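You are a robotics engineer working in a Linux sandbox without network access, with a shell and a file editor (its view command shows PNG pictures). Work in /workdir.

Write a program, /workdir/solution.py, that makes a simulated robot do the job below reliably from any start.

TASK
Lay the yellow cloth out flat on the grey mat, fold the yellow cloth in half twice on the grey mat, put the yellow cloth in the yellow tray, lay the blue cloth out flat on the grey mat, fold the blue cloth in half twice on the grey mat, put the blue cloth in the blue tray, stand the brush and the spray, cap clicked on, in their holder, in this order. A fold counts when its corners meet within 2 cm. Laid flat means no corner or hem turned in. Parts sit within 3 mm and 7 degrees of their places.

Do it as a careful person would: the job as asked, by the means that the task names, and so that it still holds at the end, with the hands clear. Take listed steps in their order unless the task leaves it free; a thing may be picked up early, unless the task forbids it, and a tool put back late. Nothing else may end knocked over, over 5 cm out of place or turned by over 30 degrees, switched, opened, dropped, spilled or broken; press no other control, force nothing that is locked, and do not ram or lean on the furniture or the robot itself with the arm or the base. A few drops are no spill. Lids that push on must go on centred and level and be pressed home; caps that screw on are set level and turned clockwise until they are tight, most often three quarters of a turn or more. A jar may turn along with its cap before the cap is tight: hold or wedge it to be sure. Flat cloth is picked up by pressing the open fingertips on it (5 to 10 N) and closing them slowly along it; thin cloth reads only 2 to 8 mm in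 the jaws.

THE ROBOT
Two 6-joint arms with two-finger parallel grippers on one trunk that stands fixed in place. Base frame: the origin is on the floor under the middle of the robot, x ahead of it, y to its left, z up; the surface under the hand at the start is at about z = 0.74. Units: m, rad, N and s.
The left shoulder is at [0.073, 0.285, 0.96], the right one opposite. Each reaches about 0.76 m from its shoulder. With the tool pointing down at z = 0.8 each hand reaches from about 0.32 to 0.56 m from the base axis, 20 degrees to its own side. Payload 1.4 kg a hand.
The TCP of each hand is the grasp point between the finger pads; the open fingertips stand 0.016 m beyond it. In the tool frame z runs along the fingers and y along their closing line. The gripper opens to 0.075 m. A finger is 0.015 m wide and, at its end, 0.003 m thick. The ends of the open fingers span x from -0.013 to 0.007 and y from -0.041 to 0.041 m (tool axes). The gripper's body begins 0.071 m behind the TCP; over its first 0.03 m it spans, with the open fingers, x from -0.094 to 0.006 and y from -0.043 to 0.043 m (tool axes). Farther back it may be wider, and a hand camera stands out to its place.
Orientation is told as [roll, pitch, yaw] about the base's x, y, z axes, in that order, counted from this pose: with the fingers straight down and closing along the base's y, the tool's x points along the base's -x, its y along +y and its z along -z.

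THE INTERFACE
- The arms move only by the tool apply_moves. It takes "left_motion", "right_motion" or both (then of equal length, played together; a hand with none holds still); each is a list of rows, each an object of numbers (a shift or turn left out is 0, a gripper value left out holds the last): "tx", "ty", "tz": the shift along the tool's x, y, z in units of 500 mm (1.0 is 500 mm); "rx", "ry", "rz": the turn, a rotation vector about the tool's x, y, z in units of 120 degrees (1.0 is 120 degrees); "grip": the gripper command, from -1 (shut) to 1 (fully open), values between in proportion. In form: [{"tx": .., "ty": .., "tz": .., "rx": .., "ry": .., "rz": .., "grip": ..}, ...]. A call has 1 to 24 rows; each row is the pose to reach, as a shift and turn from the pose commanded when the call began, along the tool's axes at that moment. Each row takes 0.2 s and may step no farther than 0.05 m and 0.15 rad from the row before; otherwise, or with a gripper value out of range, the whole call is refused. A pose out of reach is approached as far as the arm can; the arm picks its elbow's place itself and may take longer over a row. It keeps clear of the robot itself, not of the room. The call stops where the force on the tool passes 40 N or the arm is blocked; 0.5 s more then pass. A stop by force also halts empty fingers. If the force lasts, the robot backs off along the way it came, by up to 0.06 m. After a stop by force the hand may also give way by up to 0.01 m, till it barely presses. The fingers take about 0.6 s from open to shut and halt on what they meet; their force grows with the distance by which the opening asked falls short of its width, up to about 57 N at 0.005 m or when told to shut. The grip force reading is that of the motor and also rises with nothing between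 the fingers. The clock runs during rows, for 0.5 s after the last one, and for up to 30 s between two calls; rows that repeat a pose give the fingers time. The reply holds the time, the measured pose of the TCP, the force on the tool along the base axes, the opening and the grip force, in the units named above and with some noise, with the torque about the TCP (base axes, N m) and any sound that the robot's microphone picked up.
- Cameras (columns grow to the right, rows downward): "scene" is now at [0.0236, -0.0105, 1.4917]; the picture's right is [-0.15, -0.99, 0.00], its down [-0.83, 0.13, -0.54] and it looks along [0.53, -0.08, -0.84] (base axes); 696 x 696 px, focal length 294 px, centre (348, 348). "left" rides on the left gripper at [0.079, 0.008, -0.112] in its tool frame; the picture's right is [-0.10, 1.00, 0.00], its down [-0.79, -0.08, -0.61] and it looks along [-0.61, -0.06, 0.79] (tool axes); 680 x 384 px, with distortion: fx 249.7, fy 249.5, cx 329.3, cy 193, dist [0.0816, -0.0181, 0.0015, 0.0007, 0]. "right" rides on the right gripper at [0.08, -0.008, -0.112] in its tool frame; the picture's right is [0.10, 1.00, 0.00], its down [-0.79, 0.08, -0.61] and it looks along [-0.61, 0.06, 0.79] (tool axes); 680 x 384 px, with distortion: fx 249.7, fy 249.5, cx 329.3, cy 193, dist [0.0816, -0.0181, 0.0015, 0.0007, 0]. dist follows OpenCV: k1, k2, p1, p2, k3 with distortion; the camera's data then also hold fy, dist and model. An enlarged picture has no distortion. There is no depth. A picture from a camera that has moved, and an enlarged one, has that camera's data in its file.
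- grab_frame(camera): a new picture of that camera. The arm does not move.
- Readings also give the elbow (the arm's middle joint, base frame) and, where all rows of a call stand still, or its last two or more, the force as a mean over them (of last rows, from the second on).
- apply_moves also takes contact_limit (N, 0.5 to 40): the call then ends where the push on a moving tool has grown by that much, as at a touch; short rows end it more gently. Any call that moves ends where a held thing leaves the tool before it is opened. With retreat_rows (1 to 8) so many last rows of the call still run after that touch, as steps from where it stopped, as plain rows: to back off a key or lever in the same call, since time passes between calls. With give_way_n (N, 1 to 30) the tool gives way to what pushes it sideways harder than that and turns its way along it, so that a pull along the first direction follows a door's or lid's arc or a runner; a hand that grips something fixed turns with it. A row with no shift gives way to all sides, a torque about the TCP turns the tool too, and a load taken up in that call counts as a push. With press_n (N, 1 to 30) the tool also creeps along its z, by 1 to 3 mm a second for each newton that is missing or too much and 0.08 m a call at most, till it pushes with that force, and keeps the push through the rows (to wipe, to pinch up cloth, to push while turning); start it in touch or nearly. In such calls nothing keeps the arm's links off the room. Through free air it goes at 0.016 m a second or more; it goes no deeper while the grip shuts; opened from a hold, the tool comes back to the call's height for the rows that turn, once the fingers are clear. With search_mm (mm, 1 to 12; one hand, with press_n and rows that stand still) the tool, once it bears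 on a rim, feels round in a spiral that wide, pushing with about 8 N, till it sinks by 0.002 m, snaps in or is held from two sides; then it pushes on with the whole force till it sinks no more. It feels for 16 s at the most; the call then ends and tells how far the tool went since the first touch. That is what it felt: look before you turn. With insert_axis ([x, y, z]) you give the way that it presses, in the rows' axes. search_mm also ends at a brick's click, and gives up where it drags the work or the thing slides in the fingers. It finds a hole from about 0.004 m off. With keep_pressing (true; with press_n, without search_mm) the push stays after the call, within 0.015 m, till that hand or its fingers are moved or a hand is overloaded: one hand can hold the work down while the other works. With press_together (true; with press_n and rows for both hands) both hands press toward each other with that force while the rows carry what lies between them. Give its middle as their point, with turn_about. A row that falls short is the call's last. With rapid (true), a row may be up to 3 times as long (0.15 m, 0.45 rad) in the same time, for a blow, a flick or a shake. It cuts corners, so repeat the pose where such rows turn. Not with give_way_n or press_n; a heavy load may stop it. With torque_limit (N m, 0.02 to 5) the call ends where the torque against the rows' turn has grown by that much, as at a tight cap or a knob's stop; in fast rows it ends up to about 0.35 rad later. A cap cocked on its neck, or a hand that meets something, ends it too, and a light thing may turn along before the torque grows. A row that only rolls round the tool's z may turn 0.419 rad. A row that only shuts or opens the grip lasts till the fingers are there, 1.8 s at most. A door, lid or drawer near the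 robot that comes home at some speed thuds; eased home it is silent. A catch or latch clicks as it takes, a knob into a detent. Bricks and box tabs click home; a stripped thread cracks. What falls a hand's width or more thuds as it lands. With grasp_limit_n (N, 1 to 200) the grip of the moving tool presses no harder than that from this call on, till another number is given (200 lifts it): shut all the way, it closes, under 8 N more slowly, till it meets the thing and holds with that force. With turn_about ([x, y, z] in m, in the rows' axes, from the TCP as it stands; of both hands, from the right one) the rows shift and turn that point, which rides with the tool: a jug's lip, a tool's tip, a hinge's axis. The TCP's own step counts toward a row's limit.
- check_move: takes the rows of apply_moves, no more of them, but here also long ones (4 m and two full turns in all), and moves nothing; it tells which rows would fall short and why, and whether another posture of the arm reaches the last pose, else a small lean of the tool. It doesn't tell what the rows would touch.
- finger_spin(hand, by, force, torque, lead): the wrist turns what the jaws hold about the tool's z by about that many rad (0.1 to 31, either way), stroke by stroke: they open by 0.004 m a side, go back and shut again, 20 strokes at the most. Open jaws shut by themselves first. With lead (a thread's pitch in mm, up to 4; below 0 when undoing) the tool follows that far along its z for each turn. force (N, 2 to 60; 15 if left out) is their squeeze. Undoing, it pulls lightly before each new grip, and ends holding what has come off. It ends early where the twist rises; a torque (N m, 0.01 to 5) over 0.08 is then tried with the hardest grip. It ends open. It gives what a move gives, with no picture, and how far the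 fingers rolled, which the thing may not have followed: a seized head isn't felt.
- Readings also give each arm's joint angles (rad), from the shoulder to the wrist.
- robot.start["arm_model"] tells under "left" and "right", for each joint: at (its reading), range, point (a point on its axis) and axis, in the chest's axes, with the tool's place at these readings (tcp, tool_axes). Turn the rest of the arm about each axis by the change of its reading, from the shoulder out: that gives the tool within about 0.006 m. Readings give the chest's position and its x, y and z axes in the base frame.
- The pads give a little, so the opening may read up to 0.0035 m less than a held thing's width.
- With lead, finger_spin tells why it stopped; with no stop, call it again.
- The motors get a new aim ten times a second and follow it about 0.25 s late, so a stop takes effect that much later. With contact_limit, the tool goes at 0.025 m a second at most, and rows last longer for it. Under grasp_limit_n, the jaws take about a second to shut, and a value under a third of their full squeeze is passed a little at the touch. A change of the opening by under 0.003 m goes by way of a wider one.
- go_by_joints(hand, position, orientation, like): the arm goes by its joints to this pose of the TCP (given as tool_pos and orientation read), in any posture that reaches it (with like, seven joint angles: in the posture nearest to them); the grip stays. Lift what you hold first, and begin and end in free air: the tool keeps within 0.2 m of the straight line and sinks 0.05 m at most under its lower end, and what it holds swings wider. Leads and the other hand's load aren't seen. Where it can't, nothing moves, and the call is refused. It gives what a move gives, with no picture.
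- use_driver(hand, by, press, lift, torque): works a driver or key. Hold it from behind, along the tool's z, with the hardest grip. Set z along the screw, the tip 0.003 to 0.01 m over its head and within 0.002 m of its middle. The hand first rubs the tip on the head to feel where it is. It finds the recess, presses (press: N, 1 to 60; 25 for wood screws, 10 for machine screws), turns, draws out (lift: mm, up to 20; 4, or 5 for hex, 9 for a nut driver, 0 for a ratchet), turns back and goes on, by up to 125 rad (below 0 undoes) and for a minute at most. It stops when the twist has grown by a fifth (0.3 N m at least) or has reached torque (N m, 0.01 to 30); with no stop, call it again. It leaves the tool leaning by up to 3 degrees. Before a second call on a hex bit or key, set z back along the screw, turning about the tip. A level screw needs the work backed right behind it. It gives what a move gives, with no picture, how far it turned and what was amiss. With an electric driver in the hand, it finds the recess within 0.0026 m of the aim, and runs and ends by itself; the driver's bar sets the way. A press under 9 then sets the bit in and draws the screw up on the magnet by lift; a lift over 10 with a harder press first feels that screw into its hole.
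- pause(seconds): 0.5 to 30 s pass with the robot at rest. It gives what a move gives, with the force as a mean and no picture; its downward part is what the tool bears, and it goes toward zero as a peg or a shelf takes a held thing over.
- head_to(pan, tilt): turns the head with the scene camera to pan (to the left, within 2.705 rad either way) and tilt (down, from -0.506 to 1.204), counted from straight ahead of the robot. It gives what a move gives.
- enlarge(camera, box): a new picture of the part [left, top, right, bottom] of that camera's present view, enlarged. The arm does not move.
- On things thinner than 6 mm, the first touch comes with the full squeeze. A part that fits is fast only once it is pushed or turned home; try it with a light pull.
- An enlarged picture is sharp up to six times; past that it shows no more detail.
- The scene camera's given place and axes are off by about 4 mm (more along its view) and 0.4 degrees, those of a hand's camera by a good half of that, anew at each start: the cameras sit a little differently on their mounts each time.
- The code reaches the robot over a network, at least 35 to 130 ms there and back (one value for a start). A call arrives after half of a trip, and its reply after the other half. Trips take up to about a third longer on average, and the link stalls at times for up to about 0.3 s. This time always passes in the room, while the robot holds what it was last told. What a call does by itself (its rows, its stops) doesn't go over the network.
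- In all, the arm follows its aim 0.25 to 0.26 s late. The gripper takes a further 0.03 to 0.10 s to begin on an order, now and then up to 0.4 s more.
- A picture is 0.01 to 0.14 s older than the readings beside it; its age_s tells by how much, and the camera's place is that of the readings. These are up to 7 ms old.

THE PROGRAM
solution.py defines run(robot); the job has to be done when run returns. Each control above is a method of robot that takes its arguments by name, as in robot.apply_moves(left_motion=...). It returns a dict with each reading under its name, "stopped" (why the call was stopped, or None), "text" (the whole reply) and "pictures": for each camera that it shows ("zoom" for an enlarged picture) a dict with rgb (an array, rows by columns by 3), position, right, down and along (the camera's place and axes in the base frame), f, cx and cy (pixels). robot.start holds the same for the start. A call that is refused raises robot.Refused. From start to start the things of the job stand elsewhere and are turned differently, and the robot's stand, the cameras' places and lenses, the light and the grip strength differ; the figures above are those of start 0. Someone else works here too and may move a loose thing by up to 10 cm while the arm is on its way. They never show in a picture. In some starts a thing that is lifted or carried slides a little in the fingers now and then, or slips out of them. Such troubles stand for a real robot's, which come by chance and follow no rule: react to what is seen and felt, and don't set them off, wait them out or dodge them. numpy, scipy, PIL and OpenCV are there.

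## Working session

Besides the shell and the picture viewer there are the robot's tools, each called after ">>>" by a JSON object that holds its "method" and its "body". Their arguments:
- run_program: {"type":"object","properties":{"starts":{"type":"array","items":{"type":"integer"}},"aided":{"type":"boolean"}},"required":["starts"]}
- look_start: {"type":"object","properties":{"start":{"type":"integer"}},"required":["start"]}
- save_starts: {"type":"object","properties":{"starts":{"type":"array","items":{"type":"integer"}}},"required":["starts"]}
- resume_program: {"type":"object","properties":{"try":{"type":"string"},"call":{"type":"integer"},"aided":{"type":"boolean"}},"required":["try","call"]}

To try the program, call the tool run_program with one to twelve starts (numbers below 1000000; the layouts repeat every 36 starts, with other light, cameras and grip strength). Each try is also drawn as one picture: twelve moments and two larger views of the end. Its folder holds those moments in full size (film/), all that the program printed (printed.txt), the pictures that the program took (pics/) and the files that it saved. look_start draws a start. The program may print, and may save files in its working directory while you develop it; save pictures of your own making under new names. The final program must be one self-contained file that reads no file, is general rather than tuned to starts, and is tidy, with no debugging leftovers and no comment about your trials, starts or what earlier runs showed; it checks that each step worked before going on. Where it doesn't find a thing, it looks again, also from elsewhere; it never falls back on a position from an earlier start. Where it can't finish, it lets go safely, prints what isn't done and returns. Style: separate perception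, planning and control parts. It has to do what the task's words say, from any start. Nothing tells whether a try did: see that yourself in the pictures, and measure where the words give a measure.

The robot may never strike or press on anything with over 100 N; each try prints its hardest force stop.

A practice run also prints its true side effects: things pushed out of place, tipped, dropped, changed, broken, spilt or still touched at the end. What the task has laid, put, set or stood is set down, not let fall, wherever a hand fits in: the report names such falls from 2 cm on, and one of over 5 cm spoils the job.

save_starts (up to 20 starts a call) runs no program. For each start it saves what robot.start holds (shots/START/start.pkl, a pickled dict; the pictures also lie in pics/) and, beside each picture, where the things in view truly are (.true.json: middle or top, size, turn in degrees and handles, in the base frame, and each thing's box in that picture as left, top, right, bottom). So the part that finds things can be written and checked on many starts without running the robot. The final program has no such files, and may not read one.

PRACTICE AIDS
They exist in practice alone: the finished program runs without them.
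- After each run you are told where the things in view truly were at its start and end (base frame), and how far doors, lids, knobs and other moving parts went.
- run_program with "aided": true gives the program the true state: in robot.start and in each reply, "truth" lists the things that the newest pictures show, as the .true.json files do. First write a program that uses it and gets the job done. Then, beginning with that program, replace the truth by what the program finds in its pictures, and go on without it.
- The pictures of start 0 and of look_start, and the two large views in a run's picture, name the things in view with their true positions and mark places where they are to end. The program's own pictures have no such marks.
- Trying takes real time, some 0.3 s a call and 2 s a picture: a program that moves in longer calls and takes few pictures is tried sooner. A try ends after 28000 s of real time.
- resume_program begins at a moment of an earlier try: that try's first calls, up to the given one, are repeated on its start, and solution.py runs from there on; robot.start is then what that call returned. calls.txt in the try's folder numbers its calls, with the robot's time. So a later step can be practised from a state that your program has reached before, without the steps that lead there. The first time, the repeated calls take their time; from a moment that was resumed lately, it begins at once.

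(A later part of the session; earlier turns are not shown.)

```bash
cd /workdir && cat src/00_head.py src/10_geometry.py src/30_cloth.py
```

```text
"""Fold two cloths into their trays, then stand the brush and the capped spray in their holder.

Parts: geometry and models, perception, planning, control, and the job itself.
Lengths are in metres, in a frame in which the mat lies level at TABLE.
"""
import itertools
import re
from dataclasses import dataclass

import cv2
import numpy as np
from scipy import ndimage
from scipy.optimize import least_squares
from scipy.spatial.transform import Rotation

HANDS = ("left", "right")
SIDE = {"left": 1.0, "right": -1.0}
TABLE = 0.74
MAT_HALF = 0.17
UP = np.array([0.0, 0.0, 1.0])


class Failed(Exception):
    """A step did not work and has no further remedy."""


# ----------------------------------------------------------------------------
# Geometry and models
# ----------------------------------------------------------------------------

POINTING_DOWN = np.diag([-1.0, 1.0, -1.0])
TIP = np.array([0.0, 0.0, 0.016])
FULL_OPENING = 0.075


def mirrored_balls(*rows):
    """Rows of balls (x, y, z, radius in the tool's axes) from a first to a last, on both sides of the hand."""
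    return np.vstack([np.linspace(*row) * [1, side, 1, 1] for side in (-1, 1) for row in rows])


FINGER_BALLS = mirrored_balls(([0.0, 0.004, 0.01, 0.006], [-0.025, 0.012, -0.06, 0.021], 5))
HAND_BALLS = mirrored_balls(
    ([-0.092, 0.051, -0.088, 0.012], [0.006, 0.071, -0.088, 0.012], 5),  # body
    ([-0.092, 0.017, -0.088, 0.012], [0.006, 0.024, -0.088, 0.012], 3),
    ([0.079, 0.004, -0.112, 0.018], [0.0, 0.0, -0.15, 0.011], 4),  # camera
    ([-0.044, 0.0, -0.12, 0.035], [-0.044, 0.0, -0.145, 0.04], 2))  # barrel


def rot(vector):
    return cv2.Rodrigues(np.asarray(vector, float))[0]


def rot_vector(matrix):
    return Rotation.from_matrix(matrix).as_rotvec()


def unit(vector):
    vector = np.asarray(vector, float)
    return vector / max(np.linalg.norm(vector), 1e-12)


def norm(vector):
    return float(np.linalg.norm(vector))


def heading(vector):
    return float(np.arctan2(vector[1], vector[0]))


def along(angle):
    return np.array([np.cos(angle), np.sin(angle)])


def left_of(vector):
    return np.array([-vector[1], vector[0]])


def wrap(angle, period=2 * np.pi):
    return (angle + period / 2) % period - period / 2


def turned(vector, angle):
    return np.asarray(vector, float) @ rot([0, 0, angle])[:2, :2].T


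def at(xy, height=0.0):
    """The point that lies so high above the table."""
    return np.array([xy[0], xy[1], TABLE + height])


def tool_axes(yaw, lean=0.0):
    """Fingers down, leaning forward along yaw, with a level closing line."""
    return rot([0, 0, yaw]) @ rot([0, -lean, 0]) @ POINTING_DOWN


@dataclass
class Pose:
    p: np.ndarray
    R: np.ndarray

    def moved(self, shift):
        return Pose(self.p + shift, self.R)

    def led(self, lead):
        """This pose shifted and turned by a lead that is given in the base's axes."""
        return Pose(self.p + lead.p, lead.R @ self.R)

    def towards(self, other, share):
        turn = rot_vector(self.R.T @ other.R)
        return Pose(self.p + share * (other.p - self.p), self.R @ rot(share * turn))

    @property
    def tip(self):
        return self.p + self.R @ TIP


def tip_pose(point, axes):
    """The tool pose that has the fingertips at this point."""
    return Pose(np.asarray(point, float) - axes @ TIP, axes)


class Arm:
    """Kinematics of one arm, and the errors between its readings and its true pose."""

    UPPER, FORE, DROP = 0.264, np.array([0.245, 0.0, 0.06]), 0.074
    WRIST_TO_TCP = np.array([0.044, 0.0, 0.1664])
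    LOW = np.array([-2.583, -1.535, 0.66, -1.535, 0.035, -2.059])
    HIGH = np.array([3.019, 2.059, 2.95, 1.535, 3.106, 2.059])

    STIFFNESS = np.array([70.0, 70.0, 70.0, 14.0, 12.0, 10.0])
    LAG = np.array([0.0037, 0.011, 0.008, 0.005, 0.006, 0.0065])  # by which friction keeps a joint behind its aim

    def __init__(self, hand):
        self.side = SIDE[hand]
        self.base = np.array([0.06, 0.3 * self.side, 0.96])
        self.errors = np.zeros(18)  # joints, base turn, base shift, camera turn, camera shift

    def chain(self, q):
        """Tool pose and the joints' places for these joint angles."""
        R = rot([0, 0, -self.side * q[0]])
        shoulder = self.base + R @ [0.02, 0, 0]
        R = R @ rot([0, q[1], 0])
        elbow = shoulder + R @ [0, 0, self.UPPER]
        R = R @ rot([0, q[2] - np.pi / 2, 0])
        forearm_end = elbow + R @ self.FORE
        R = R @ rot([0, q[3] - np.pi / 2, 0])
        wrist = forearm_end + R @ [0, 0, -self.DROP]
        R = R @ rot([self.side * (q[4] - np.pi / 2), 0, 0]) @ rot([0, 0, self.side * q[5]]) @ POINTING_DOWN
        return Pose(wrist + R @ self.WRIST_TO_TCP, R), np.array([shoulder, elbow, forearm_end, wrist])

    def joints(self, pose):
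        """Joint angles for a pose; the arm is stretched out toward one beyond its length."""
        wrist = pose.p - pose.R @ self.WRIST_TO_TCP - self.base
        azimuth = heading(wrist)
        M = rot([0, 0, -azimuth]) @ pose.R @ POINTING_DOWN
        pitch, sway, roll = np.arctan2(M[0, 2], M[2, 2]), -np.arcsin(M[1, 2]), np.arctan2(M[1, 0], M[1, 1])
        r = norm(wrist[:2]) - 0.02 + self.DROP * np.sin(pitch)
        z = wrist[2] + self.DROP * np.cos(pitch)
        upper, fore, span = self.UPPER, norm(self.FORE), np.hypot(r, z)
        span = float(np.clip(span, upper - fore + 1e-6, upper + fore - 1e-6))
        q2 = np.pi / 2 - np.arctan2(z, r) - np.arccos((upper ** 2 + span ** 2 - fore ** 2) / (2 * upper * span))
        q3 = np.arccos((span ** 2 - upper ** 2 - fore ** 2) / (2 * upper * fore)) + np.arctan2(self.FORE[2], self.FORE[0])
        return np.array([-self.side * azimuth, q2, q3, pitch - q2 - q3 + np.pi,
                         np.pi / 2 + self.side * sway, self.side * roll])

    def margin(self, pose):
        """How far (rad) the nearest joint is from its end; negative out of reach."""
        q = self.joints(pose) - self.errors[:6]
        return float(min((q - self.LOW).min(), (self.HIGH - q).min()))

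    def within_reach(self, pose):
        return self.chain(np.clip(self.joints(pose), self.LOW + 0.01, self.HIGH - 0.01))[0]

    def overcoming(self, start, goal):
        """The command that takes the tool from start to goal against the joints' friction."""
        q = self.joints(goal)
        change = q - self.joints(goal.towards(start, min(1.0, 0.03 / (norm(goal.p - start.p) + 1e-6))))
        return self.chain(q + 0.75 * self.LAG * np.clip(change / 0.003, -1, 1))[0]

    def _offset(self, pose, change):
        """The pose that the arm takes when its joints turn on by so much."""
        q = self.joints(pose)
        turned = self.chain(q + change)[0]
        return Pose(pose.p + turned.p - self.chain(q)[0].p, turned.R)

    def give(self, pose, force):
        """How far the command must lead the tool for the soft joints to push with this force."""
        q = self.joints(pose)
        here = self.chain(q)[0]
        levers = np.array([self.chain(q + step)[0].p - here.p for step in 1e-5 * np.eye(6)]) / 1e-5
        ahead = self.chain(q + levers @ force / self.STIFFNESS)[0]
        return Pose(ahead.p - here.p, ahead.R @ here.R.T)

    def balls(self, pose, opening=0.04):
        """Middles and radii of balls that stand for the fingers, the hand and the forearm."""
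        _, elbow, forearm_end, wrist = self.chain(self.joints(pose))[1]
        arm = [[*wrist, 0.05], [*(wrist + forearm_end) / 2, 0.063], [*forearm_end, 0.062],
               *([*(forearm_end + share * (elbow - forearm_end)), 0.045] for share in (0.2, 0.4, 0.6, 0.8, 1.0))]
        hand = np.vstack([FINGER_BALLS + np.sign(FINGER_BALLS) * [0, opening / 2, 0, 0], HAND_BALLS])
        return np.vstack([np.c_[pose.p + hand[:, :3] @ pose.R.T, hand[:, 3]], arm])

    def true_pose(self, reading, errors=None):
        errors = self.errors if errors is None else errors
        pose = self._offset(reading, errors[:6])
        turn = rot(errors[6:9])
        return Pose(self.base + errors[9:12] + turn @ (pose.p - self.base), turn @ pose.R)

    def reading_for(self, pose):
        """The reading at which the tool truly has this pose."""
        turn = rot(self.errors[6:9]).T
        pose = Pose(self.base + turn @ (pose.p - self.base - self.errors[9:12]), turn @ pose.R)
        return self._offset(pose, -self.errors[:6])

    def true_camera(self, reading, camera, errors=None):
        """The hand camera's true pose, from the tool's reading and the camera's told pose."""
        errors = self.errors if errors is None else errors
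        tool = self.true_pose(reading, errors)
        place = reading.R.T @ (camera.p - reading.p) + errors[15:18]
        return Pose(tool.p + tool.R @ place, tool.R @ rot(errors[12:15]) @ reading.R.T @ camera.R)


def clearance(balls, others):
    return float((np.linalg.norm(balls[:, None, :3] - others[:, :3], axis=-1) - balls[:, 3:] - others[:, 3]).min())


class View:
    """A picture with its camera."""

    def __init__(self, picture):
        self.rgb = np.asarray(picture["rgb"])
        self.told = Pose(np.array(picture["position"], float),
                         Rotation.from_matrix(np.stack([picture[k] for k in ("right", "down", "along")], 1)).as_matrix())
        self.pose = self.told
        self.focal = np.array([picture["f"], picture.get("fy", picture["f"])], float)
        self.centre = np.array([picture["cx"], picture["cy"]], float)
        self.dist = np.array(picture.get("dist", np.zeros(5)), float)

    def project(self, points, pose=None):
        pose = pose or self.pose
        local = (np.asarray(points, float) - pose.p) @ pose.R
        depth = np.maximum(local[..., 2], 1e-3)
        x, y = local[..., 0] / depth, local[..., 1] / depth
        if self.dist.any():
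            k1, k2, p1, p2 = self.dist[:4]
            r2 = np.minimum(x * x + y * y, 3.0)
            gain = 1 + k1 * r2 + k2 * r2 * r2
            x, y = (x * gain + 2 * p1 * x * y + p2 * (r2 + 2 * x * x),
                    y * gain + 2 * p2 * x * y + p1 * (r2 + 2 * y * y))
        return np.stack([x, y], -1) * self.focal + self.centre

    def rays(self, pixels):
        flat = (np.asarray(pixels, float).reshape(-1, 1, 2) - self.centre) / self.focal
        flat = cv2.undistortPoints(flat, np.eye(3), self.dist).reshape(-1, 2)
        return (np.c_[flat, np.ones(len(flat))] @ self.pose.R.T).reshape(np.shape(pixels)[:-1] + (3,))

    def on_level(self, pixels, height=0.0):
        """Where these pixels' rays meet the level so high above the table."""
        rays = self.rays(pixels)
        return self.pose.p + rays * ((TABLE + height - self.pose.p[2]) / rays[..., 2:])

    def sample(self, image, points):
        pixels = self.project(points).astype(np.float32)
        return cv2.remap(image, pixels[..., 0], pixels[..., 1], cv2.INTER_LINEAR)


class Grid:
    """A raster over the table, seen from above with the far side at the top."""

    def __init__(self, middle, half, step):
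        self.step = step
        self.shape = tuple(int(round(2 * h / step)) + 1 for h in np.broadcast_to(half, 2))
        self.origin = np.asarray(middle, float)[:2] + (np.array(self.shape) - 1) / 2 * step

    def place(self, pixels):
        return self.origin - np.asarray(pixels, float)[..., ::-1] * self.step

    def pixel(self, places):
        return ((self.origin - np.asarray(places, float)[..., :2]) / self.step)[..., ::-1]

    def points(self, height=0.0):
        rows, columns = np.indices(self.shape)
        return np.dstack([self.place(np.dstack([columns, rows])), np.full(self.shape, TABLE + height)])

    def look_up(self, image, places):
        pixels = self.pixel(places)
        return ndimage.map_coordinates(image.astype(np.float32), [pixels[..., 1], pixels[..., 0]], order=1)

# ----------------------------------------------------------------------------
# Perception: trays and cloths
# ----------------------------------------------------------------------------

COLOURS = {"yellow": (24, 122), "blue": (106, 95)}  # hue, least saturation
TRAY_HALF, TRAY_RIM, TRAY_FLOOR = 0.088, 0.02, 0.004
CLOTH_SIDE, CLOTH_HEIGHT = 0.25, 0.002


def colour_mask(view, colour):
    hue, least = COLOURS[colour]
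    hsv = cv2.cvtColor(cv2.GaussianBlur(view.rgb, (0, 0), 0.7), cv2.COLOR_RGB2HSV).astype(np.float32)
    return ((abs(wrap(hsv[..., 0] - hue, 180)) < 11) & (hsv[..., 1] > least) & (hsv[..., 2] > 25)).astype(np.uint8)


def hull_mask(view, points):
    hull = cv2.convexHull(np.round(view.project(points) * 8).astype(np.int32))
    return cv2.fillConvexPoly(np.zeros(view.rgb.shape[:2], np.uint8), hull, 1, shift=3)


def tray_box(tray, margin=0.0):
    return [at(place, height) for place in tray.place(SQUARE * (TRAY_HALF + margin)) for height in (0.0, TRAY_RIM)]


def find_tray(view, colour):
    """The square of this colour that has a tray's size, or None."""
    mask = colour_mask(view, colour).astype(np.float32)
    grid = Grid(view.on_level(np.array(mask.shape[::-1]) / 2), 0.45, 0.003)
    top = view.sample(mask, grid.points(TRAY_RIM / 2))
    size, best = int(2 * TRAY_HALF / grid.step), (0.0, None)
    for yaw in np.radians(np.arange(-45, 45, 5)):
        turn = cv2.getRotationMatrix2D(tuple((np.array(top.shape) - 1) / 2), -np.degrees(yaw), 1.0)
        upright = cv2.warpAffine(top, turn, top.shape)
        inside, near, far = (cv2.blur(upright, (n, n)) * n * n for n in (size - 2, size + 4, size + 10))
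        score = 3 * inside / (size - 2) ** 2 - 2 - (far - near) / (12 * size + 84)
        row, column = np.unravel_index(score.argmax(), score.shape)
        pixel = cv2.invertAffineTransform(turn) @ [column, row, 1]
        best = max(best, (score.max(), Square(grid.place(pixel), yaw)), key=lambda pair: pair[0])
    return refine_tray(view, mask, best[1]) if best[0] > 0.35 else None


def tray_is_at(view, colour, tray):
    return colour_mask(view, colour)[hull_mask(view, tray_box(tray, -0.003)) > 0].mean() > 0.95


def refine_tray(view, mask, tray):
    """Fit the tray's silhouette to the mask's border."""
    inner = cv2.distanceTransform(mask.astype(np.uint8), cv2.DIST_L2, 5)
    distance = cv2.distanceTransform(1 - mask.astype(np.uint8), cv2.DIST_L2, 5) - inner
    shares = np.linspace(0.12, 0.88, 15)[:, None]

    def gaps(x):
        square, points = Square(x[:2], x[2]), []
        corners = square.place(SQUARE * TRAY_HALF)
        for a, b in zip(corners, np.roll(corners, -1, 0)):
            faces_camera = left_of(b - a) @ (view.pose.p[:2] - a) < 0
            points += [at(place, 0.002 if faces_camera else TRAY_RIM) for place in a + shares * (b - a)]
        return ndimage.map_coordinates(distance, view.project(points).T[::-1], order=1, mode="nearest")

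    x = least_squares(gaps, [*tray.middle, tray.yaw], loss="cauchy", f_scale=2.0, x_scale=[0.01, 0.01, 0.1]).x
    return Square(x[:2], x[2])


def resampled(loop, step=0.001):
    closed = np.vstack([loop, loop[:1]])
    length = np.r_[0, np.cumsum(np.linalg.norm(np.diff(closed, axis=0), axis=1))]
    marks = np.arange(0, length[-1], step)
    return np.stack([np.interp(marks, length, closed[:, k]) for k in (0, 1)], 1)


def signed_area(loop):
    return 0.5 * float(np.sum(loop[:, 0] * np.roll(loop[:, 1], -1) - loop[:, 1] * np.roll(loop[:, 0], -1)))


@dataclass
class Corner:
    """A sharp turn of a cloth's outline, which runs counterclockwise."""
    place: np.ndarray
    index: int
    edges: np.ndarray  # directions of the outline's two arms: the one before, the one after
    angle: float
    square: float  # near 1 for a sharp right angle
    quality: float  # near 1 if it also lies flat and single

    @property
    def inward(self):
        return unit(self.edges.sum(0))


@dataclass
class Hem:
    """A stretch of the outline that may be a hem between two corners."""
    ends: np.ndarray
    ways: np.ndarray  # its direction from each end
    length: float
    score: float  # above 0 for a likely one


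class Cloth:
    """A cloth as one picture shows it, laid onto the table's plane."""

    def __init__(self, view, mask, hidden, height):
        self.view, self.mask, self.height = view, mask, height
        contour = max(cv2.findContours(mask, cv2.RETR_EXTERNAL, cv2.CHAIN_APPROX_NONE)[0], key=len)[:, 0]
        contour = ndimage.gaussian_filter1d(contour.astype(float), 1.0, axis=0, mode="wrap")
        outline = resampled(view.on_level(contour, height)[:, :2])
        self.outline = outline if signed_area(outline) > 0 else outline[::-1]
        self.area = signed_area(self.outline)
        self.grid = Grid((outline.min(0) + outline.max(0)) / 2, np.ptp(outline, axis=0) / 2 + 0.02, 0.001)
        self.filled = cv2.fillPoly(np.zeros(self.grid.shape, np.uint8),
                                   [np.round(self.grid.pixel(outline)).astype(np.int32)], 1)
        self.depth = cv2.distanceTransform(self.filled, cv2.DIST_L2, 5) * self.grid.step
        self.middle = self.grid.place(np.argwhere(self.filled).mean(0)[::-1])
        self.top = view.sample(view.rgb, self.grid.points(height))
        self.creases = self._creases()
        pixels = np.round(view.project([at(place, height) for place in self.outline])).astype(int)
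        pixels = np.clip(pixels, 0, np.array(mask.shape[::-1]) - 1)
        self.cut = cv2.dilate(hidden, np.ones((9, 9), np.uint8))[pixels[:, 1], pixels[:, 0]] > 0
        self.corners = self._corners()

    def _creases(self):
        """The steepness of the shading within the outline, in shares of the brightness per millimetre."""
        inside = (self.depth > 0.0025).astype(np.float32)
        light = np.log(self.top.max(-1).astype(np.float32) + 5)
        smooth = cv2.GaussianBlur(light * inside, (0, 0), 1.5) / (cv2.GaussianBlur(inside, (0, 0), 1.5) + 1e-6)
        return np.hypot(*np.gradient(smooth)) * inside

    def stretch(self, index, first, last):
        return self.outline[np.arange(index + first, index + last, np.sign(last - first)) % len(self.outline)]

    def _angles(self, span):
        before, after = (np.roll(self.outline, k, 0) - self.outline for k in (span, -span))
        return (np.arctan2(*before.T[::-1]) - np.arctan2(*after.T[::-1])) % (2 * np.pi)

    def _corners(self):
        sharp, wide = self._angles(9), self._angles(30)
        turn = sharp + self._angles(18)
        peaks = (turn == ndimage.minimum_filter1d(turn, 21, mode="wrap")) & (np.minimum(sharp, wide + 0.2) < 2.5)
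        corners = []
        for index in np.nonzero(peaks & ~ndimage.maximum_filter1d(self.cut, 21, mode="wrap"))[0]:
            arms = [self.stretch(index, 3 * way, 22 * way) for way in (-1, 1)]
            edges = np.array([unit(arm[-7:].mean(0) - arm[:7].mean(0)) for arm in arms])
            angle = (heading(edges[0]) - heading(edges[1])) % (2 * np.pi)
            place = self.outline[index]
            if 0.5 < angle < 2.4:
                normals = np.array([left_of(edge) for edge in edges])
                meeting = np.linalg.solve(normals, [n @ arm.mean(0) for n, arm in zip(normals, arms)])
                place = meeting if norm(meeting - place) < 0.005 else place
            shape = np.array([(sharp[index] - 1.68) / 0.3, (angle - np.pi / 2) / 0.25, (wide[index] - np.pi / 2) / 0.35])
            near = (np.linalg.norm(self.grid.points()[..., :2] - place, axis=-1) < 0.04) & (self.depth > 0.003)
            creased = np.percentile(self.creases[near], 92) if near.any() else 1.0
            square = float(np.exp(-shape @ shape / 4))
            corners.append(Corner(place, int(index), edges, angle, square, square / (1 + (creased / 0.03) ** 2)))
        return corners

    def hems(self):
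        """Stretches between two corners, scored by how long, straight and smooth they are."""
        hems = []
        for a, b in itertools.permutations([corner for corner in self.corners if corner.angle < 2.6], 2):
            count, chord, line = (b.index - a.index) % len(self.outline), norm(b.place - a.place), unit(b.place - a.place)
            if not 0.12 < chord < CLOTH_SIDE + 0.018 or not 100 < count < 330:
                continue
            points = self.stretch(a.index, 0, count)
            insets = (points - a.place) @ left_of(line)
            band = points[count // 8:-count // 8:2, None] + np.outer([0.004, 0.008, 0.014, 0.022], left_of(line))
            rough = np.minimum(self.grid.look_up(self.creases, band), 0.05).mean()
            length = min(CLOTH_SIDE, chord + 0.6 * (count / 1000 - chord) * (insets.min() > -0.015))
            ends = sum(0.6 * c.square + 0.3 * c.quality - 0.5 * max(0.0, c.angle - 1.9) for c in (a, b))
            score = 8 * (length - CLOTH_SIDE) + 25 * insets.min() - 6 * insets.max() - 50 * rough + ends
            ways = np.array([unit(points[55] - points[8]), unit(points[-55] - points[-8])])
            hems.append(Hem(np.array([a.place, b.place]), ways, length, float(score)))
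        return hems

    def holds(self, other):
        """Whether what another picture shows of the cloth lies within this outline."""
        outside = other.outline[self.grid.look_up(self.filled, other.outline) < 0.5]
        return all(np.linalg.norm(self.outline - place, axis=1).min() < 0.006 for place in outside[::5])


class Quad:
    """Four straight hems fitted to a cloth's outline, counterclockwise."""

    def __init__(self, cloth):
        outline = cloth.outline
        corners = cv2.boxPoints(cv2.minAreaRect(outline.astype(np.float32))).astype(float)
        corners = corners if signed_area(corners) > 0 else corners[::-1]
        for _ in range(3):
            shares, insets = self._measure(corners, outline)
            lines = []
            for k, start in enumerate(corners):
                mine = (abs(insets).argmin(0) == k) & (abs(shares[k] - 0.5) < 0.4)
                points = outline[mine] if mine.sum() > 10 else np.array([start, corners[(k + 1) % 4]])
                line = cv2.fitLine((1000 * points).astype(np.float32), cv2.DIST_HUBER, 0, 0.01, 0.01).ravel()
                lines.append([*left_of(line[:2]), left_of(line[:2]) @ line[2:] / 1000])
            pairs = np.stack([np.roll(lines, 1, 0), lines], 1)
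            if abs(np.linalg.det(pairs[..., :2])).min() < 0.5:
                break
            corners = np.linalg.solve(pairs[..., :2], pairs[..., 2:])[..., 0]
        shares, insets = self._measure(corners, outline)
        self.corners, self.middle = corners, corners.mean(0)
        self.lengths = np.linalg.norm(np.roll(corners, -1, 0) - corners, axis=1)
        self.midpoints = (np.roll(corners, -1, 0) + corners) / 2
        self.corner_gaps = np.maximum(np.linalg.norm(outline[:, None] - corners, axis=-1).min(0), 0.0)
        self.hem_gaps = np.array([np.max(abs(insets[k]), initial=0.0,
                                         where=(abs(insets).argmin(0) == k) & (abs(shares[k] - 0.5) < 0.4))
                                  for k in range(4)])

    @staticmethod
    def _measure(corners, points):
        """For each hem and point: how far along the hem it lies, as a share, and how far inside."""
        hems = np.roll(corners, -1, 0) - corners
        offsets = points - corners[:, None]
        lengths = np.linalg.norm(hems, axis=1, keepdims=True) + 1e-9
        return ((offsets * hems[:, None]).sum(-1) / lengths ** 2,
                (offsets * (hems[:, ::-1] * [-1, 1])[:, None]).sum(-1) / lengths)

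    def inward(self, k):
        return unit(unit(self.corners[k - 1] - self.corners[k]) + unit(self.corners[(k + 1) % 4] - self.corners[k]))

    def facing(self, way):
        """The number of the hem that lies farthest this way."""
        return int(np.argmax([left_of(unit(self.corners[k] - self.corners[(k + 1) % 4])) @ way for k in range(4)]))


def is_spread(cloth, quad):
    """Whether the cloth lies single and four-sided, though it may be pleated or have a tip turned in."""
    return cloth.area > 0.044 and quad.hem_gaps.max() < 0.016 and 0.17 < quad.lengths.min() and quad.lengths.max() < 0.275


def is_flat(cloth, quad):
    """Whether it has its whole size, straight hems and four sharp corners."""
    tips = [max((c for c in cloth.corners if norm(c.place - corner) < 0.016), key=lambda c: c.square, default=None)
            for corner in quad.corners]
    if not all(tip and tip.square > 0.25 for tip in tips):
        return False
    sides = np.array([norm(a.place - b.place) for a, b in zip(tips, tips[1:] + tips[:1])])
    return abs(sides - CLOTH_SIDE).max() < 0.009 and cloth.area > 0.0605 and quad.hem_gaps.max() < 0.007


def is_folded(cloth, quad, way, length, width):
    """Whether the outline is a clean rectangle, so long across this way and so wide along it."""
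    sides = np.roll(quad.lengths, -quad.facing(way)) - [length, width] * 2
    return sides.min() > -0.012 and sides.max() < 0.011 and quad.corner_gaps.max() < 0.012 and quad.hem_gaps.max() < 0.008


def overhang(mat, places):
    """How far these places reach beyond the mat."""
    return float(abs(mat.offset(places)).max() - MAT_HALF)


def find_cloth(view, colour, tray=None, hidden=None, height=CLOTH_HEIGHT):
    """The largest patch of this colour outside its tray, or None."""
    hidden = np.zeros(view.rgb.shape[:2], np.uint8) if hidden is None else hidden.astype(np.uint8)
    hidden[[0, -1]] = hidden[:, [0, -1]] = 1
    if tray is not None:
        hidden |= hull_mask(view, tray_box(tray, 0.004))
    mask = cv2.morphologyEx(colour_mask(view, colour) & (1 - hidden), cv2.MORPH_OPEN, np.ones((2, 2), np.uint8))
    mask = np.maximum(mask, np.roll(mask, -1, (0, 1))) & colour_mask(view, colour) & (1 - hidden)
    count, labels, stats, _ = cv2.connectedComponentsWithStats(mask)
    if count < 2 or stats[1:, cv2.CC_STAT_AREA].max() < 600:
        return None
    return Cloth(view, (labels == 1 + stats[1:, cv2.CC_STAT_AREA].argmax()).astype(np.uint8), hidden, height)
```

```bash
cd /workdir && cat src/40_plan.py src/45_clothplan.py
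```

```text
# ----------------------------------------------------------------------------
# Planning: the room, and hand poses in it
# ----------------------------------------------------------------------------

JOINT_MARGIN, ARM_GAP, ROOM_GAP = 0.12, 0.02, 0.012
AIR_GAP = 0.032  # between hands that carry the cloth
MOST_LEAN = 0.7
PINCH_OPENING = 0.04


class Room:
    """Both arms and what they must keep clear of."""

    PLATE = np.array([0.203, 0.447, 0.008])  # the plate under the arms: front edge, half width, half thickness
    PLATE_HEIGHT, ARM_FOOT = 0.88, 0.07
    LEFT_LIMIT = 0.475  # of the work space, from the mat's middle

    def __init__(self, arms, mat):
        self.arms, self.mat = arms, mat
        self.things = {}

    def gap(self, hand, pose, opening=PINCH_OPENING, ignore=()):
        """The least room between this arm and anything but the other arm."""
        arm = self.arms[hand]
        balls = arm.balls(pose, opening)
        x, y, z, radius = balls.T
        beyond = np.maximum(np.c_[x, abs(y), abs(z - self.PLATE_HEIGHT)] - self.PLATE, 0)
        foot = np.hypot(np.hypot(x - arm.base[0], y - arm.base[1]), np.maximum(z - 1.0, 0)) - self.ARM_FOOT
        gaps = [(np.linalg.norm(beyond, axis=1) - radius).min(), (foot - radius).min(),
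                (self.mat.middle[1] + self.LEFT_LIMIT - y - radius).min(),
                (z - radius - TABLE)[len(FINGER_BALLS):].min()]
        low = balls[z - radius < TABLE + 0.12]
        return min(gaps + [clearance(low, thing) for name, thing in self.things.items() if name not in ignore and len(low)])

    def allows(self, hand, *poses, least=ROOM_GAP, **options):
        return all(self.arms[hand].margin(pose) > JOINT_MARGIN and self.gap(hand, pose, **options) > least
                   for pose in poses)

    def arm_balls(self, hand, pose, opening=PINCH_OPENING):
        """The arm where it truly is, and where the robot takes it to be."""
        arm = self.arms[hand]
        return arm.balls(pose, opening), arm.balls(arm.reading_for(pose), opening)

    def apart(self, poses, least=ARM_GAP):
        return len(poses) < 2 or min(map(clearance, *(self.arm_balls(hand, poses[hand]) for hand in HANDS))) > least

    def swing_is_free(self, starts, ends):
        """Whether the arms can turn their joints evenly from these poses to those."""
        joints = {hand: np.linspace(self.arms[hand].joints(starts[hand]), self.arms[hand].joints(ends[hand]), 14)
                  for hand in ends}
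        for k in range(12, 0, -1):
            poses = {hand: self.arms[hand].chain(joints[hand][k])[0] for hand in ends}
            if not self.apart(poses, 0.01) or any(self.gap(hand, pose) < 0.006 for hand, pose in poses.items()):
                return False
        return True

    def way_in(self, poses):
        """Poses to pass between the parking places and these, or None."""
        parked = {hand: parking_pose(hand) for hand in poses}
        if self.swing_is_free(parked, poses):
            return []
        for rise, aside, ahead in itertools.product((0.07, 0.14, 0.2), (0.0, 0.05), (0.0, 0.05)):
            via = {hand: self.raised(hand, pose, [ahead, SIDE[hand] * aside, rise]) for hand, pose in poses.items()}
            if all(via.values()) and self.swing_is_free(via, poses) and self.swing_is_free(parked, via):
                return [via]
        return None

    def raised(self, hand, pose, shift, **options):
        """The fingertips shifted so, with the hand tilted outward as far as the arm needs; or None."""
        outward = unit(pose.p[:2] - self.arms[hand].base[:2])
        poses = (tip_pose(pose.tip + shift, tilted(tilt * outward) @ pose.R) for tilt in np.arange(0, 0.9, 0.05))
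        return next((pose for pose in poses if self.allows(hand, pose, **options)), None)


def rim_balls(tray):
    return np.array([[*at(place, TRAY_RIM - 0.002), -0.003] for place in resampled(tray.place(SQUARE * TRAY_HALF), 0.012)])


def column_balls(place, radius, height):
    return np.array([[*at(place, z), radius] for z in np.arange(height - radius / 2, 0, -radius)])


def parking_pose(hand):
    return Pose(np.array([0.33, 0.29 if hand == "left" else -0.34, 1.14]), tool_axes(0.0, 0.75))


def tilted(tilt):
    """The turn that makes downward fingers point toward tilt, by the angle that is its length."""
    return rot(np.r_[-left_of(tilt), 0.0])


@dataclass
class Pinch:
    """Where and how a hand sets its open fingertips on the table."""
    place: np.ndarray
    yaw: float
    lean: float
    opening: float = PINCH_OPENING
    anchor: float = 0.0  # 1 or -1: the finger on that side of the tool's y stays put as the jaws close
    roll: float = 0.0  # lifts the finger on the tool's +y side

    def pose(self, height=0.0, width=None):
        """The hand's pose, so high above the table, when the jaws have closed to this width."""
        closed = 0.0 if width is None else self.opening - width
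        place = self.place + self.anchor * closed / 2 * left_of(along(self.yaw))
        axes = rot(np.r_[self.roll * along(self.yaw), 0.0]) @ tool_axes(self.yaw, self.lean)
        return tip_pose(at(place, height + 0.005 * abs(np.sin(self.lean))), axes)


@dataclass
class Hold:
    """Where a hand holds cloth in the air; tilt is the level direction of its fingers, times the angle."""
    point: np.ndarray
    yaw: float
    tilt: np.ndarray

    def pose(self):
        return tip_pose(self.point, tilted(self.tilt) @ tool_axes(self.yaw))


def azimuth(room, hand, place):
    return heading(place[:2] - room.arms[hand].base[:2])


def own_turn(room, hand, place, yaw):
    """The same direction, counted within half a turn of the arm's own."""
    return azimuth(room, hand, place) + wrap(yaw - azimuth(room, hand, place))


def reachable_hold(room, hand, point, yaw, tilt=(0.0, 0.0)):
    """The hold nearest to the wished one that the arm can take, or None."""
    bearing = azimuth(room, hand, point)
    yaw = float(np.clip(yaw, bearing - 1.8, bearing + 1.8))
    for more in sorted(np.arange(-0.6, 1.3, 0.1), key=abs):
        hold = Hold(point, yaw, np.asarray(tilt) + more * along(bearing))
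        if room.allows(hand, hold.pose()):
            return hold
    return None


def pair_of_holds(room, points, yaws, tilts):
    """Holds for both hands near the wished tilts, but leaning apart as far as it takes; or None."""
    across = unit(points["left"][:2] - points["right"][:2])
    for spread, outward in sorted(itertools.product(np.arange(0.0, 0.9, 0.15), (0.0, 0.3, 0.6)), key=norm):
        holds = {hand: reachable_hold(room, hand, points[hand], yaws[hand], tilts[hand] - SIDE[hand] * spread * across
                                      + outward * along(azimuth(room, hand, points[hand]))) for hand in HANDS}
        if not all(holds.values()):
            return None
        if room.apart({hand: hold.pose() for hand, hold in holds.items()}, AIR_GAP):
            return holds
    return None


def leaning_pinches(room, hand, places, yaw, **options):
    """For each lean at which the hand can set its fingertips down at all these places, those pinches; best first."""
    leans = sorted(np.arange(-0.4, MOST_LEAN + 0.01, 0.1), key=lambda lean: abs(lean - 0.12))
    rows = ([Pinch(place, own_turn(room, hand, places[0], yaw), lean, **options) for place in places] for lean in leans)
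    return [row for row in rows if room.allows(hand, *(pinch.pose() for pinch in row), row[-1].pose(0.04))]


def pinch_place(cloth, target, yaw, opening=PINCH_OPENING, inset=0.002):
    """The place nearest to the target at which both fingertips stand on the cloth, or None."""
    places = Grid(target, 0.05, 0.002).points()[..., :2].reshape(-1, 2)
    feet = turned(SQUARE * [0.005, opening / 2 + 0.002], yaw)
    places = places[cloth.grid.look_up(cloth.depth, places[:, None] + feet).min(1) >= inset]
    return places[np.linalg.norm(places - target, axis=1).argmin()] if len(places) else None


def pinch_options(room, hand, cloth, target, yaws, yaw_cost, opening=PINCH_OPENING):
    """The pinches near a point of the cloth that the hand can take, each with its cost, the cheapest first."""
    options = []
    for yaw in yaws:
        place = pinch_place(cloth, target, yaw, opening)
        for pinch, in [] if place is None else leaning_pinches(room, hand, [place], yaw, opening=opening):
            options.append((yaw_cost(pinch.yaw) + 2 * (pinch.lean - 0.1) ** 2 + 20 * norm(place - target), pinch))
    return sorted(options, key=lambda option: option[0])


def pair_of_pinches(room, options, most=40):
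    """The cheapest pair among both hands' options that the arms can get to, and its cost; or None."""
    balls = {hand: [room.arm_balls(hand, pinch.pose(), pinch.opening) for _, pinch in options[hand][:most]] for hand in HANDS}
    pairs = sorted(itertools.product(*(range(len(balls[hand])) for hand in HANDS)),
                   key=lambda pair: options["left"][pair[0]][0] + options["right"][pair[1]][0])
    apart = ((left, right) for left, right in pairs
             if all(clearance(*both) > ARM_GAP for both in zip(balls["left"][left], balls["right"][right])))
    for left, right in itertools.islice(apart, 6):
        chosen = {"left": options["left"][left], "right": options["right"][right]}
        if room.way_in({hand: pinch.pose(0.04) for hand, (_, pinch) in chosen.items()}) is not None:
            return sum(cost for cost, _ in chosen.values()), {hand: pinch for hand, (_, pinch) in chosen.items()}
    return None


# ----------------------------------------------------------------------------
# Planning: spreading, folding and stowing a cloth
# ----------------------------------------------------------------------------

HEM_OPENING, HEM_INSETS = 0.044, np.array([0.009, 0.008])  # of the outer fingertip from a corner: along the hem, across
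TAUT = 0.012  # how much farther apart than the hem is long the soft arms are told to go
DRAG_HEIGHT, STOW_HEIGHT = 0.055, 0.05
STAGGER = 0.01  # by which the first fold's lower layer stands out, so that a fingertip can catch it
FOLD_OPENINGS, FOLD_INSETS = [0.04, 0.05], [(0.012, 0.012), (0.008, 0.009)]


@dataclass
class Carry:
    """A pinch by one or both hands, and the way they then go."""
    pinches: dict
    way: list  # poses per hand, step by step
    onward: np.ndarray  # the direction in which the cloth is laid down


@dataclass
class Hang(Carry):
    """A carry by a hem, whose way down is planned once the hem is taut."""
    yaws: dict
    end: np.ndarray  # where the middle between the hands ends
    length: float  # of the cloth below the hands
    gap: float  # between the hands
    ramp: float  # how much of the run-up for a shallow touchdown there is room for


@dataclass
class Slide:
    """Shut fingertips that press on the cloth and shift it."""
    pinches: dict
    shifts: dict


def pair_way(room, stations, yaws, leans):
    """Both hands' poses along stations of (middle, height, gap, turn), or None."""
    way = []
    for middle, height, gap, turn in stations:
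        points = {hand: at(middle + SIDE[hand] * gap / 2 * along(np.pi / 2 + turn), height) for hand in HANDS}
        holds = pair_of_holds(room, points, {hand: yaws[hand] + turn for hand in HANDS},
                              {hand: leans[hand] * along(yaws[hand] + turn) for hand in HANDS})
        if holds is None:
            return None
        way.append({hand: hold.pose() for hand, hold in holds.items()})
    halfway = ({hand: a[hand].towards(b[hand], 0.5) for hand in HANDS} for a, b in zip(way, way[1:]))
    return way if all(map(room.apart, halfway)) else None


def rising(start, end, count=3):
    """Stations from one to the other that gain their height and their gap early."""
    return [tuple(a + (min(1.0, 1.5 * share) if k in (1, 2) else share) * (b - a) for k, (a, b) in enumerate(zip(start, end)))
            for share in np.linspace(0, 1, count + 1)]


def station_of(pinches, height):
    across = pinches["left"].place - pinches["right"].place
    return (pinches["left"].place + pinches["right"].place) / 2, height, norm(across), wrap(heading(across) - np.pi / 2)


def hem_pinches(room, cloth, hem, way):
    """Pinches at the hem's ends, for laying it away from the robot (way 1) or toward it (-1), and their cost; or None."""
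    ends, ways = (dict(zip(HANDS, pair[::-int(way)])) for pair in (hem.ends, hem.ways))
    if abs(wrap(heading(ends["left"] - ends["right"]) - np.pi / 2)) > 1.75:
        return None
    options = {}
    for hand in HANDS:
        best, inward = heading(ways[hand]), way * SIDE[hand] * -left_of(ways[hand])
        target = ends[hand] + HEM_INSETS[0] * ways[hand] + (HEM_INSETS[1] + HEM_OPENING / 2) * inward
        options[hand] = pinch_options(room, hand, cloth, target, best + np.add.outer([0, np.pi], [-0.25, 0, 0.25]).ravel(),
                                      lambda yaw: 8 * wrap(yaw - best, np.pi) ** 2 + 1.7 * (np.cos(yaw - best) < 0), HEM_OPENING)
    pair = pair_of_pinches(room, options)
    return pair and (*pair, {hand: wrap(pair[1][hand].yaw - heading(ways[hand]) - SIDE[hand] * np.pi / 2) for hand in HANDS})


def spreading(room, hand, inner, yaw, onward):
    """Ways to open the jaws on the table while the inner finger stays at this place."""
    anchor = -np.sign(left_of(along(yaw)) @ onward)
    end = inner - anchor * HEM_OPENING / 2 * left_of(along(yaw))
    rows = leaning_pinches(room, hand, [inner - 0.035 * onward, end], yaw, anchor=anchor, opening=HEM_OPENING)
    return [row[-1] for row in rows if abs(row[-1].yaw - yaw) < 1e-6]


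def hang_stations(hang, gap):
    """The way down: the tail meets the table at a shallow angle, so that it is drawn out and not tucked under."""
    steps = [(hang.length + 0.03 + 0.055 * hang.ramp, hang.length + 0.035),
             (hang.length + 0.02 + 0.05 * hang.ramp, hang.length + 0.008),
             (hang.length + 0.005 * hang.ramp, hang.length - 0.022), (0.075, 0.06)]
    return [(hang.end - hang.onward * short, height, gap, 0.0) for short, height in steps]


def plan_laying(room, hang, gap):
    """The way down with this gap between the hands, and the pinches that are undone at its end; or None."""
    spreads = [spreading(room, hand, hang.end + [0, SIDE[hand] * gap / 2], hang.yaws[hand], hang.onward) for hand in HANDS]
    spread = next((dict(zip(HANDS, pair)) for pair in itertools.product(*spreads)
                   if room.apart({hand: pinch.pose(0, 0) for hand, pinch in zip(HANDS, pair)})), None)
    way = spread and pair_way(room, hang_stations(hang, gap), hang.yaws, {hand: spread[hand].lean for hand in HANDS})
    return way and (way, spread)


def flat_places(mat):
    """Where on the mat a flat cloth is best in reach."""
    y = np.clip(0.0, mat.middle[1] - 0.012, mat.middle[1] + 0.012)
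    return [np.array([mat.middle[0] + x, y]) for x in (-0.005, -0.02, 0.012, -0.035, 0.03)]


def plan_hang(room, cloth, hem):
    """Lift the cloth by the ends of this hem and lay it down on the mat. Returns the cost and the plan, or None."""
    plans, inset = [], HEM_INSETS[1] + HEM_OPENING
    gap = min(CLOTH_SIDE, hem.length + 0.04) - 2 * HEM_INSETS[0]
    for way in (1.0, -1.0):
        pair = hem_pinches(room, cloth, hem, way)
        for (rank, target), ramp in itertools.product(enumerate(flat_places(room.mat)), (1.0, 0.5, 0.0)) if pair else ():
            cost, pinches, yaws = pair
            onward, start = np.array([way, 0.0]), station_of(pinches, 0.04)
            hang = Hang(pinches, [], onward, yaws, target + onward * (CLOTH_SIDE / 2 - inset), CLOTH_SIDE - inset, gap, ramp)
            laying = plan_laying(room, hang, gap)
            hang.way = laying and pair_way(room, rising(start, hang_stations(hang, gap + TAUT)[0]), yaws,
                                           {hand: laying[1][hand].lean for hand in HANDS})
            if hang.way:
                plans.append((cost + 0.1 * rank + 0.5 * (1 - ramp) + 0.3 * abs(start[3]), hang))
                break
    return min(plans, key=lambda plan: plan[0], default=None)


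def plan_drag(room, hand, cloth, corner, end, height):
    """Draw the cloth by a corner to this place, at first so high; or None."""
    onward, best = unit(end - corner.place), heading(corner.inward) + np.pi / 2
    turn = wrap(heading(onward) - heading(-corner.inward))
    options = pinch_options(room, hand, cloth, corner.place,
                            [best + more + half for more in (-0.6, -0.3, 0, 0.3, 0.6) for half in (0, np.pi)],
                            lambda yaw: 2 * wrap(yaw - best, np.pi) ** 2)
    for _, pinch in options[:8]:
        route = [(pinch.place, DRAG_HEIGHT, 0.0), (end - 0.02 * onward, DRAG_HEIGHT, turn), (end, 0.012, turn)]
        if height > DRAG_HEIGHT:
            route[1:1] = [(end - onward * (height - 0.04), height, turn), (end - onward * (height - 0.06), height - 0.06, turn)]
        holds = [reachable_hold(room, hand, at(place, z), pinch.yaw + more) for place, z, more in route]
        if all(holds) and all(room.way_in({hand: pose}) is not None for pose in (pinch.pose(0.04), holds[-1].pose())):
            return Carry({hand: pinch}, [{hand: pose} for pose in (pinch.pose(0.03), *(hold.pose() for hold in holds))], onward)
    return None


def sweeps(cloth, end, things):
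    """Whether the cloth would be drawn over one of these places on its way."""
    hull = cv2.convexHull(np.vstack([cloth.outline[::5], end]).astype(np.float32))
    return any(cv2.pointPolygonTest(hull, (float(x), float(y)), True) > -0.008 for x, y in things)


def plan_opening_drag(room, cloth, things, height, shunned):
    """The drag onto the mat that is likeliest to open the cloth, rather not by a corner at the shunned places; or None."""
    options = []
    for corner in cloth.corners:
        merit = 0.5 * corner.quality + 0.2 * (2.2 - corner.angle) - sum(norm(corner.place - place) < 0.04 for place in shunned)
        for offset in itertools.product(np.arange(-0.12, 0.13, 0.04), repeat=2):
            end = room.mat.place(offset)
            way = unit(end - corner.place)
            if norm(end - corner.place) > 0.08 and corner.angle < 2.3:
                cost = 6 * norm(end - 0.17 * way - room.mat.middle) - unit(corner.place - cloth.middle) @ way - merit
                options.append((cost + sweeps(cloth, end, things), corner, end))
    tried = []
    for _, corner, end in sorted(options, key=lambda option: option[0]):
        for hand in sorted(HANDS, key=lambda hand: -SIDE[hand] * (corner.place[1] + end[1] / 2)):
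            base = room.arms[hand].base[:2]
            if max(norm(end - base), norm(corner.place - base) - 0.04) < 0.6 and tried.count((corner.index, hand)) < 4:
                tried.append((corner.index, hand))
                plan = plan_drag(room, hand, cloth, corner, end, height)
                if plan:
                    return plan
    return None


def plan_slide(room, spots, shifts):
    """Both hands' fingertips on these two spots, to go on by these shifts; or None."""
    plans = []
    for order in ((0, 1), (1, 0)):
        if spots[order[0]][1] < spots[order[1]][1] - 0.06:
            continue
        options = {hand: [] for hand in HANDS}
        for (hand, k), turn in itertools.product(zip(HANDS, order), (0, -0.5, 0.5, -1.0, 1.0)):
            yaw = azimuth(room, hand, spots[k]) + turn
            place = spots[k] + 0.004 * along(yaw)
            options[hand] += [(2 * (pinch.lean - 0.15) ** 2 + 0.2 * abs(turn), pinch) for pinch, _ in
                              leaning_pinches(room, hand, [place, place + shifts[k]], yaw, opening=0.0) if pinch.lean > 0.05]
        pair = pair_of_pinches(room, {hand: sorted(found, key=lambda option: option[0]) for hand, found in options.items()})
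        moves = {hand: shifts[k] for hand, k in zip(HANDS, order)}
        if pair and room.apart({hand: pinch.pose().moved(np.r_[moves[hand], 0.0]) for hand, pinch in pair[1].items()}):
            plans.append((pair[0], Slide(pair[1], moves)))
    return min(plans, key=lambda plan: plan[0])[1] if plans else None


def spot_within(cloth, start, way):
    """The first place from start along this way that has room for a fingertip on the cloth."""
    places = start + np.outer(np.arange(-0.01, 0.06, 0.001), way)
    return places[(cloth.grid.look_up(cloth.depth, places) > 0.008).argmax()]


def plan_stretch(room, cloth, quad):
    """Pin one end of the shortest side and pull at the other, nearer to the pleat, to draw that out; or None."""
    k = int(quad.lengths.argmin())
    a, b, beyond_b, beyond_a = np.roll(quad.corners, -k, 0)
    shares = np.linspace(0.08, 0.92, 40)
    lines = np.array([a + s * (b - a) + t * (beyond_a - a) for s in shares for t in (0.08, 0.16, 0.24, 0.32)])
    creases = cloth.grid.look_up(cloth.creases, lines).reshape(len(shares), -1).mean(1) ** 2
    if creases @ shares > 0.5 * creases.sum():
        a, b, beyond_a, beyond_b = b, a, beyond_b, beyond_a
    for pulled, pinned in ((0.05, 0.05), (0.05, 0.25), (0.25, 0.25), (0.25, 0.5), (0.5, 0.5), (0.05, 0.6), (0.25, 0.9)):
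        start, opposite, pin = a + pulled * (beyond_a - a), b + pulled * (beyond_b - b), b + pinned * (beyond_b - b)
        way, missing = unit(start - opposite), CLOTH_SIDE - norm(start - opposite)
        for back in (0.0, 0.06) if missing > 0.003 else ():
            spots = [spot_within(cloth, start, -way), spot_within(cloth, pin + (0.012 + back) * way, way)]
            plan = plan_slide(room, spots, [(missing + 0.004) * way, np.zeros(2)])
            if plan:
                return plan
    return None


def plan_corner_pull(room, cloth, quad):
    """Pin the cloth and pull a rumpled corner out along the diagonal; or None."""
    def rumple(k):
        places = quad.corners[k] + np.array([r * turned(quad.inward(k), a) for r in (0.025, 0.035, 0.045) for a in np.arange(-0.6, 0.7, 0.1)])
        return min(quad.corner_gaps[k], 0.02) * (cloth.grid.look_up(cloth.creases, places).mean() > 0.008)

    k = max(range(4), key=rumple)
    start, way = quad.corners[k], quad.inward(k)
    plans = (plan_slide(room, [spot_within(cloth, start, way), start + far * turned(way, angle)], [-(rumple(k) + 0.006) * way, np.zeros(2)])
             for far, angle in ((0.25, 0.0), (0.18, 0.0), (0.2, 0.45), (0.2, -0.45)) if rumple(k) > 0.005)
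    return next(filter(None, plans), None)


def plan_shift(room, cloth, quad):
    """Draw the flat cloth wholly onto the mat by the two corners that lead; or None."""
    skew = wrap(heading(quad.midpoints[0] - quad.midpoints[2]) - room.mat.yaw, np.pi / 2)
    goal = flat_places(room.mat)[0]
    if abs(skew) > 0.3 or norm(goal - quad.middle) > 0.09:
        return None
    k = quad.facing(goal - quad.middle)
    spots = [spot_within(cloth, quad.corners[j], quad.inward(j)) for j in (k, (k + 1) % 4)]
    return plan_slide(room, spots, [goal + turned(spot - quad.middle, -skew) - spot for spot in spots])


def fold_pinches(room, ends, fold):
    """For the first fold (0) or the second (1): pinches that close across the line between the ends, and their cost; or None."""
    line = unit(ends[0] - ends[1])
    places = sorted([ends[0] - FOLD_INSETS[fold][0] * line, ends[1] + FOLD_INSETS[fold][1] * line], key=lambda place: -place[1])
    options = {hand: sorted(((2 * (pinch.lean - 0.15) ** 2, pinch) for pinch, in
                             leaning_pinches(room, hand, [place], heading(other - place), opening=FOLD_OPENINGS[fold])
                             if pinch.lean > 0.05 or fold == 0), key=lambda option: option[0])
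               for hand, place, other in zip(HANDS, places, places[::-1])}
    return pair_of_pinches(room, options)


def plan_fold(room, pinches, target, onward):
    """Lift a cloth double by pinches on its middle line and lay it down with its middle at target; or None."""
    start, pleat = station_of(pinches, 0.03), pinches["left"].opening / 2
    gap, turn = start[2] + 0.003, start[3] + wrap(heading(onward) - start[3], np.pi)
    length = CLOTH_SIDE / 2 - pleat
    end = target + onward * (length - CLOTH_SIDE / 4)
    steps = [(length + 0.045, length + 0.04), (length + 0.015, length - 0.005), (length / 2 + 0.015, length / 2),
             (0.025, 0.02), (0.0, 0.004), (-pleat - 0.008, 0.008)]
    stations = [(end - onward * short, height, gap, turn) for short, height in steps]
    lifted = (start[0], length + 0.025, gap, start[3])
    way = pair_way(room, rising(lifted, stations[0], 2) + stations[1:], {hand: pinches[hand].yaw - start[3] for hand in HANDS},
                   {hand: pinch.lean for hand, pinch in pinches.items()})
    return way and Carry(pinches, [{hand: pinch.pose(0.03) for hand, pinch in pinches.items()}] + way, onward)


def fold_places(mat, onward):
    """Places on the mat for the middle of a once-folded cloth whose fold leads onward, the best in reach first."""
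    free = MAT_HALF - 0.012 - CLOTH_SIDE * (abs(onward) / 4 + abs(onward[::-1]) / 2)
    places = [mat.place(free * share) for share in itertools.product((-1, 0, 1), (-1, -0.5, 0, 0.5, 1))]
    return sorted(places, key=lambda place: norm(place - [0.42, 0.0]))


def plan_first_fold(room, quad, side):
    """Fold the flat cloth and lay it turned so that both hands can take it for the second fold; or None."""
    k = quad.facing(np.array([0.0, 1.0]))
    ends = quad.midpoints[[k, k - 2]]
    ahead = unit(quad.midpoints[k - 1] - quad.midpoints[k - 3])
    pairs = {way: fold_pinches(room, ends - way * STAGGER / 2 * ahead, 0) for way in (1, -1)}
    for count, angle in itertools.product((3, 8), np.radians([60, 70, 50, 80, 40, 90, -60, -70, -50, -80, -40, -90]) * side):
        pair = pairs[1 if left_of(along(angle)) @ (ends[0] - ends[1]) > 0 else -1]
        for target in fold_places(room.mat, along(angle))[count // 8 * 3:count] if pair else ():
            second = target + np.outer([1, -1], along(angle)) * CLOTH_SIDE / 4
            if all(fold_pinches(room, second + [shift, 0], 1) for shift in (0.008, -0.008)):
                plan = plan_fold(room, pair[1], target, along(angle))
                if plan:
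                    return plan
    return None


def plan_second_fold(room, spine, hem, side):
    """Fold the once-folded cloth across and lay it with its closed corner toward the tray on that side; or None."""
    pair = fold_pinches(room, [spine, hem], 1)
    angles = [0.0, 0.3, -0.3] if (spine[1] - hem[1]) * side > 0 else side * np.array([1.2, 0.9, 0.6, 0.3, 0.0])
    offsets = [(-0.04, 0.06), (-0.04, 0.0), (0.02, 0.05), (0.02, 0.0), (-0.06, -0.06), (0.05, 0.0)]
    plans = (plan_fold(room, pair[1], room.mat.place([x, side * y]), along(angle))
             for angle, (x, y) in itertools.product(angles, offsets) if pair)
    return next(filter(None, plans), None)


def plan_stow(room, hand, corner, inward, tray):
    """Draw the folded cloth by its closed corner over the rim and along the tray's diagonal; or None."""
    onward = max((unit(turned(c, tray.yaw)) for c in SQUARE), key=lambda way: way @ unit(tray.middle - corner - 0.1 * inward))
    inset, turn = 0.012, wrap(heading(onward) - heading(-inward))
    end = tray.middle + onward * (CLOTH_SIDE / 8 ** 0.5 - inset - PINCH_OPENING / 2 + 0.008)
    yaws = heading(inward) + np.array([1, -1]) * np.pi / 2
    for yaw in sorted(yaws, key=lambda yaw: abs(wrap(yaw - azimuth(room, hand, corner)))):
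        anchor = np.sign(left_of(along(yaw)) @ inward)
        for pinch, in leaning_pinches(room, hand, [corner + inset * inward], yaw, anchor=anchor, roll=-anchor * 0.06)[:3]:
            start = pinch.pose(0.03, 0.0).tip[:2]
            route = [(start - 0.01 * inward, STOW_HEIGHT, 0.0), (end - 0.17 * onward, STOW_HEIGHT, turn),
                     (end - 0.08 * onward, STOW_HEIGHT, turn), (end - 0.015 * onward, 0.034, turn), (end, TRAY_FLOOR + 0.012, turn)]
            if (start - route[1][0]) @ onward > 0:
                del route[1]
            holds = [reachable_hold(room, hand, at(place, z), pinch.yaw + more) for place, z, more in route]
            if all(holds) and room.way_in({hand: pinch.pose(0.04)}) is not None:
                return Carry({hand: pinch}, [{hand: hold.pose()} for hold in holds], onward)
    return None
```

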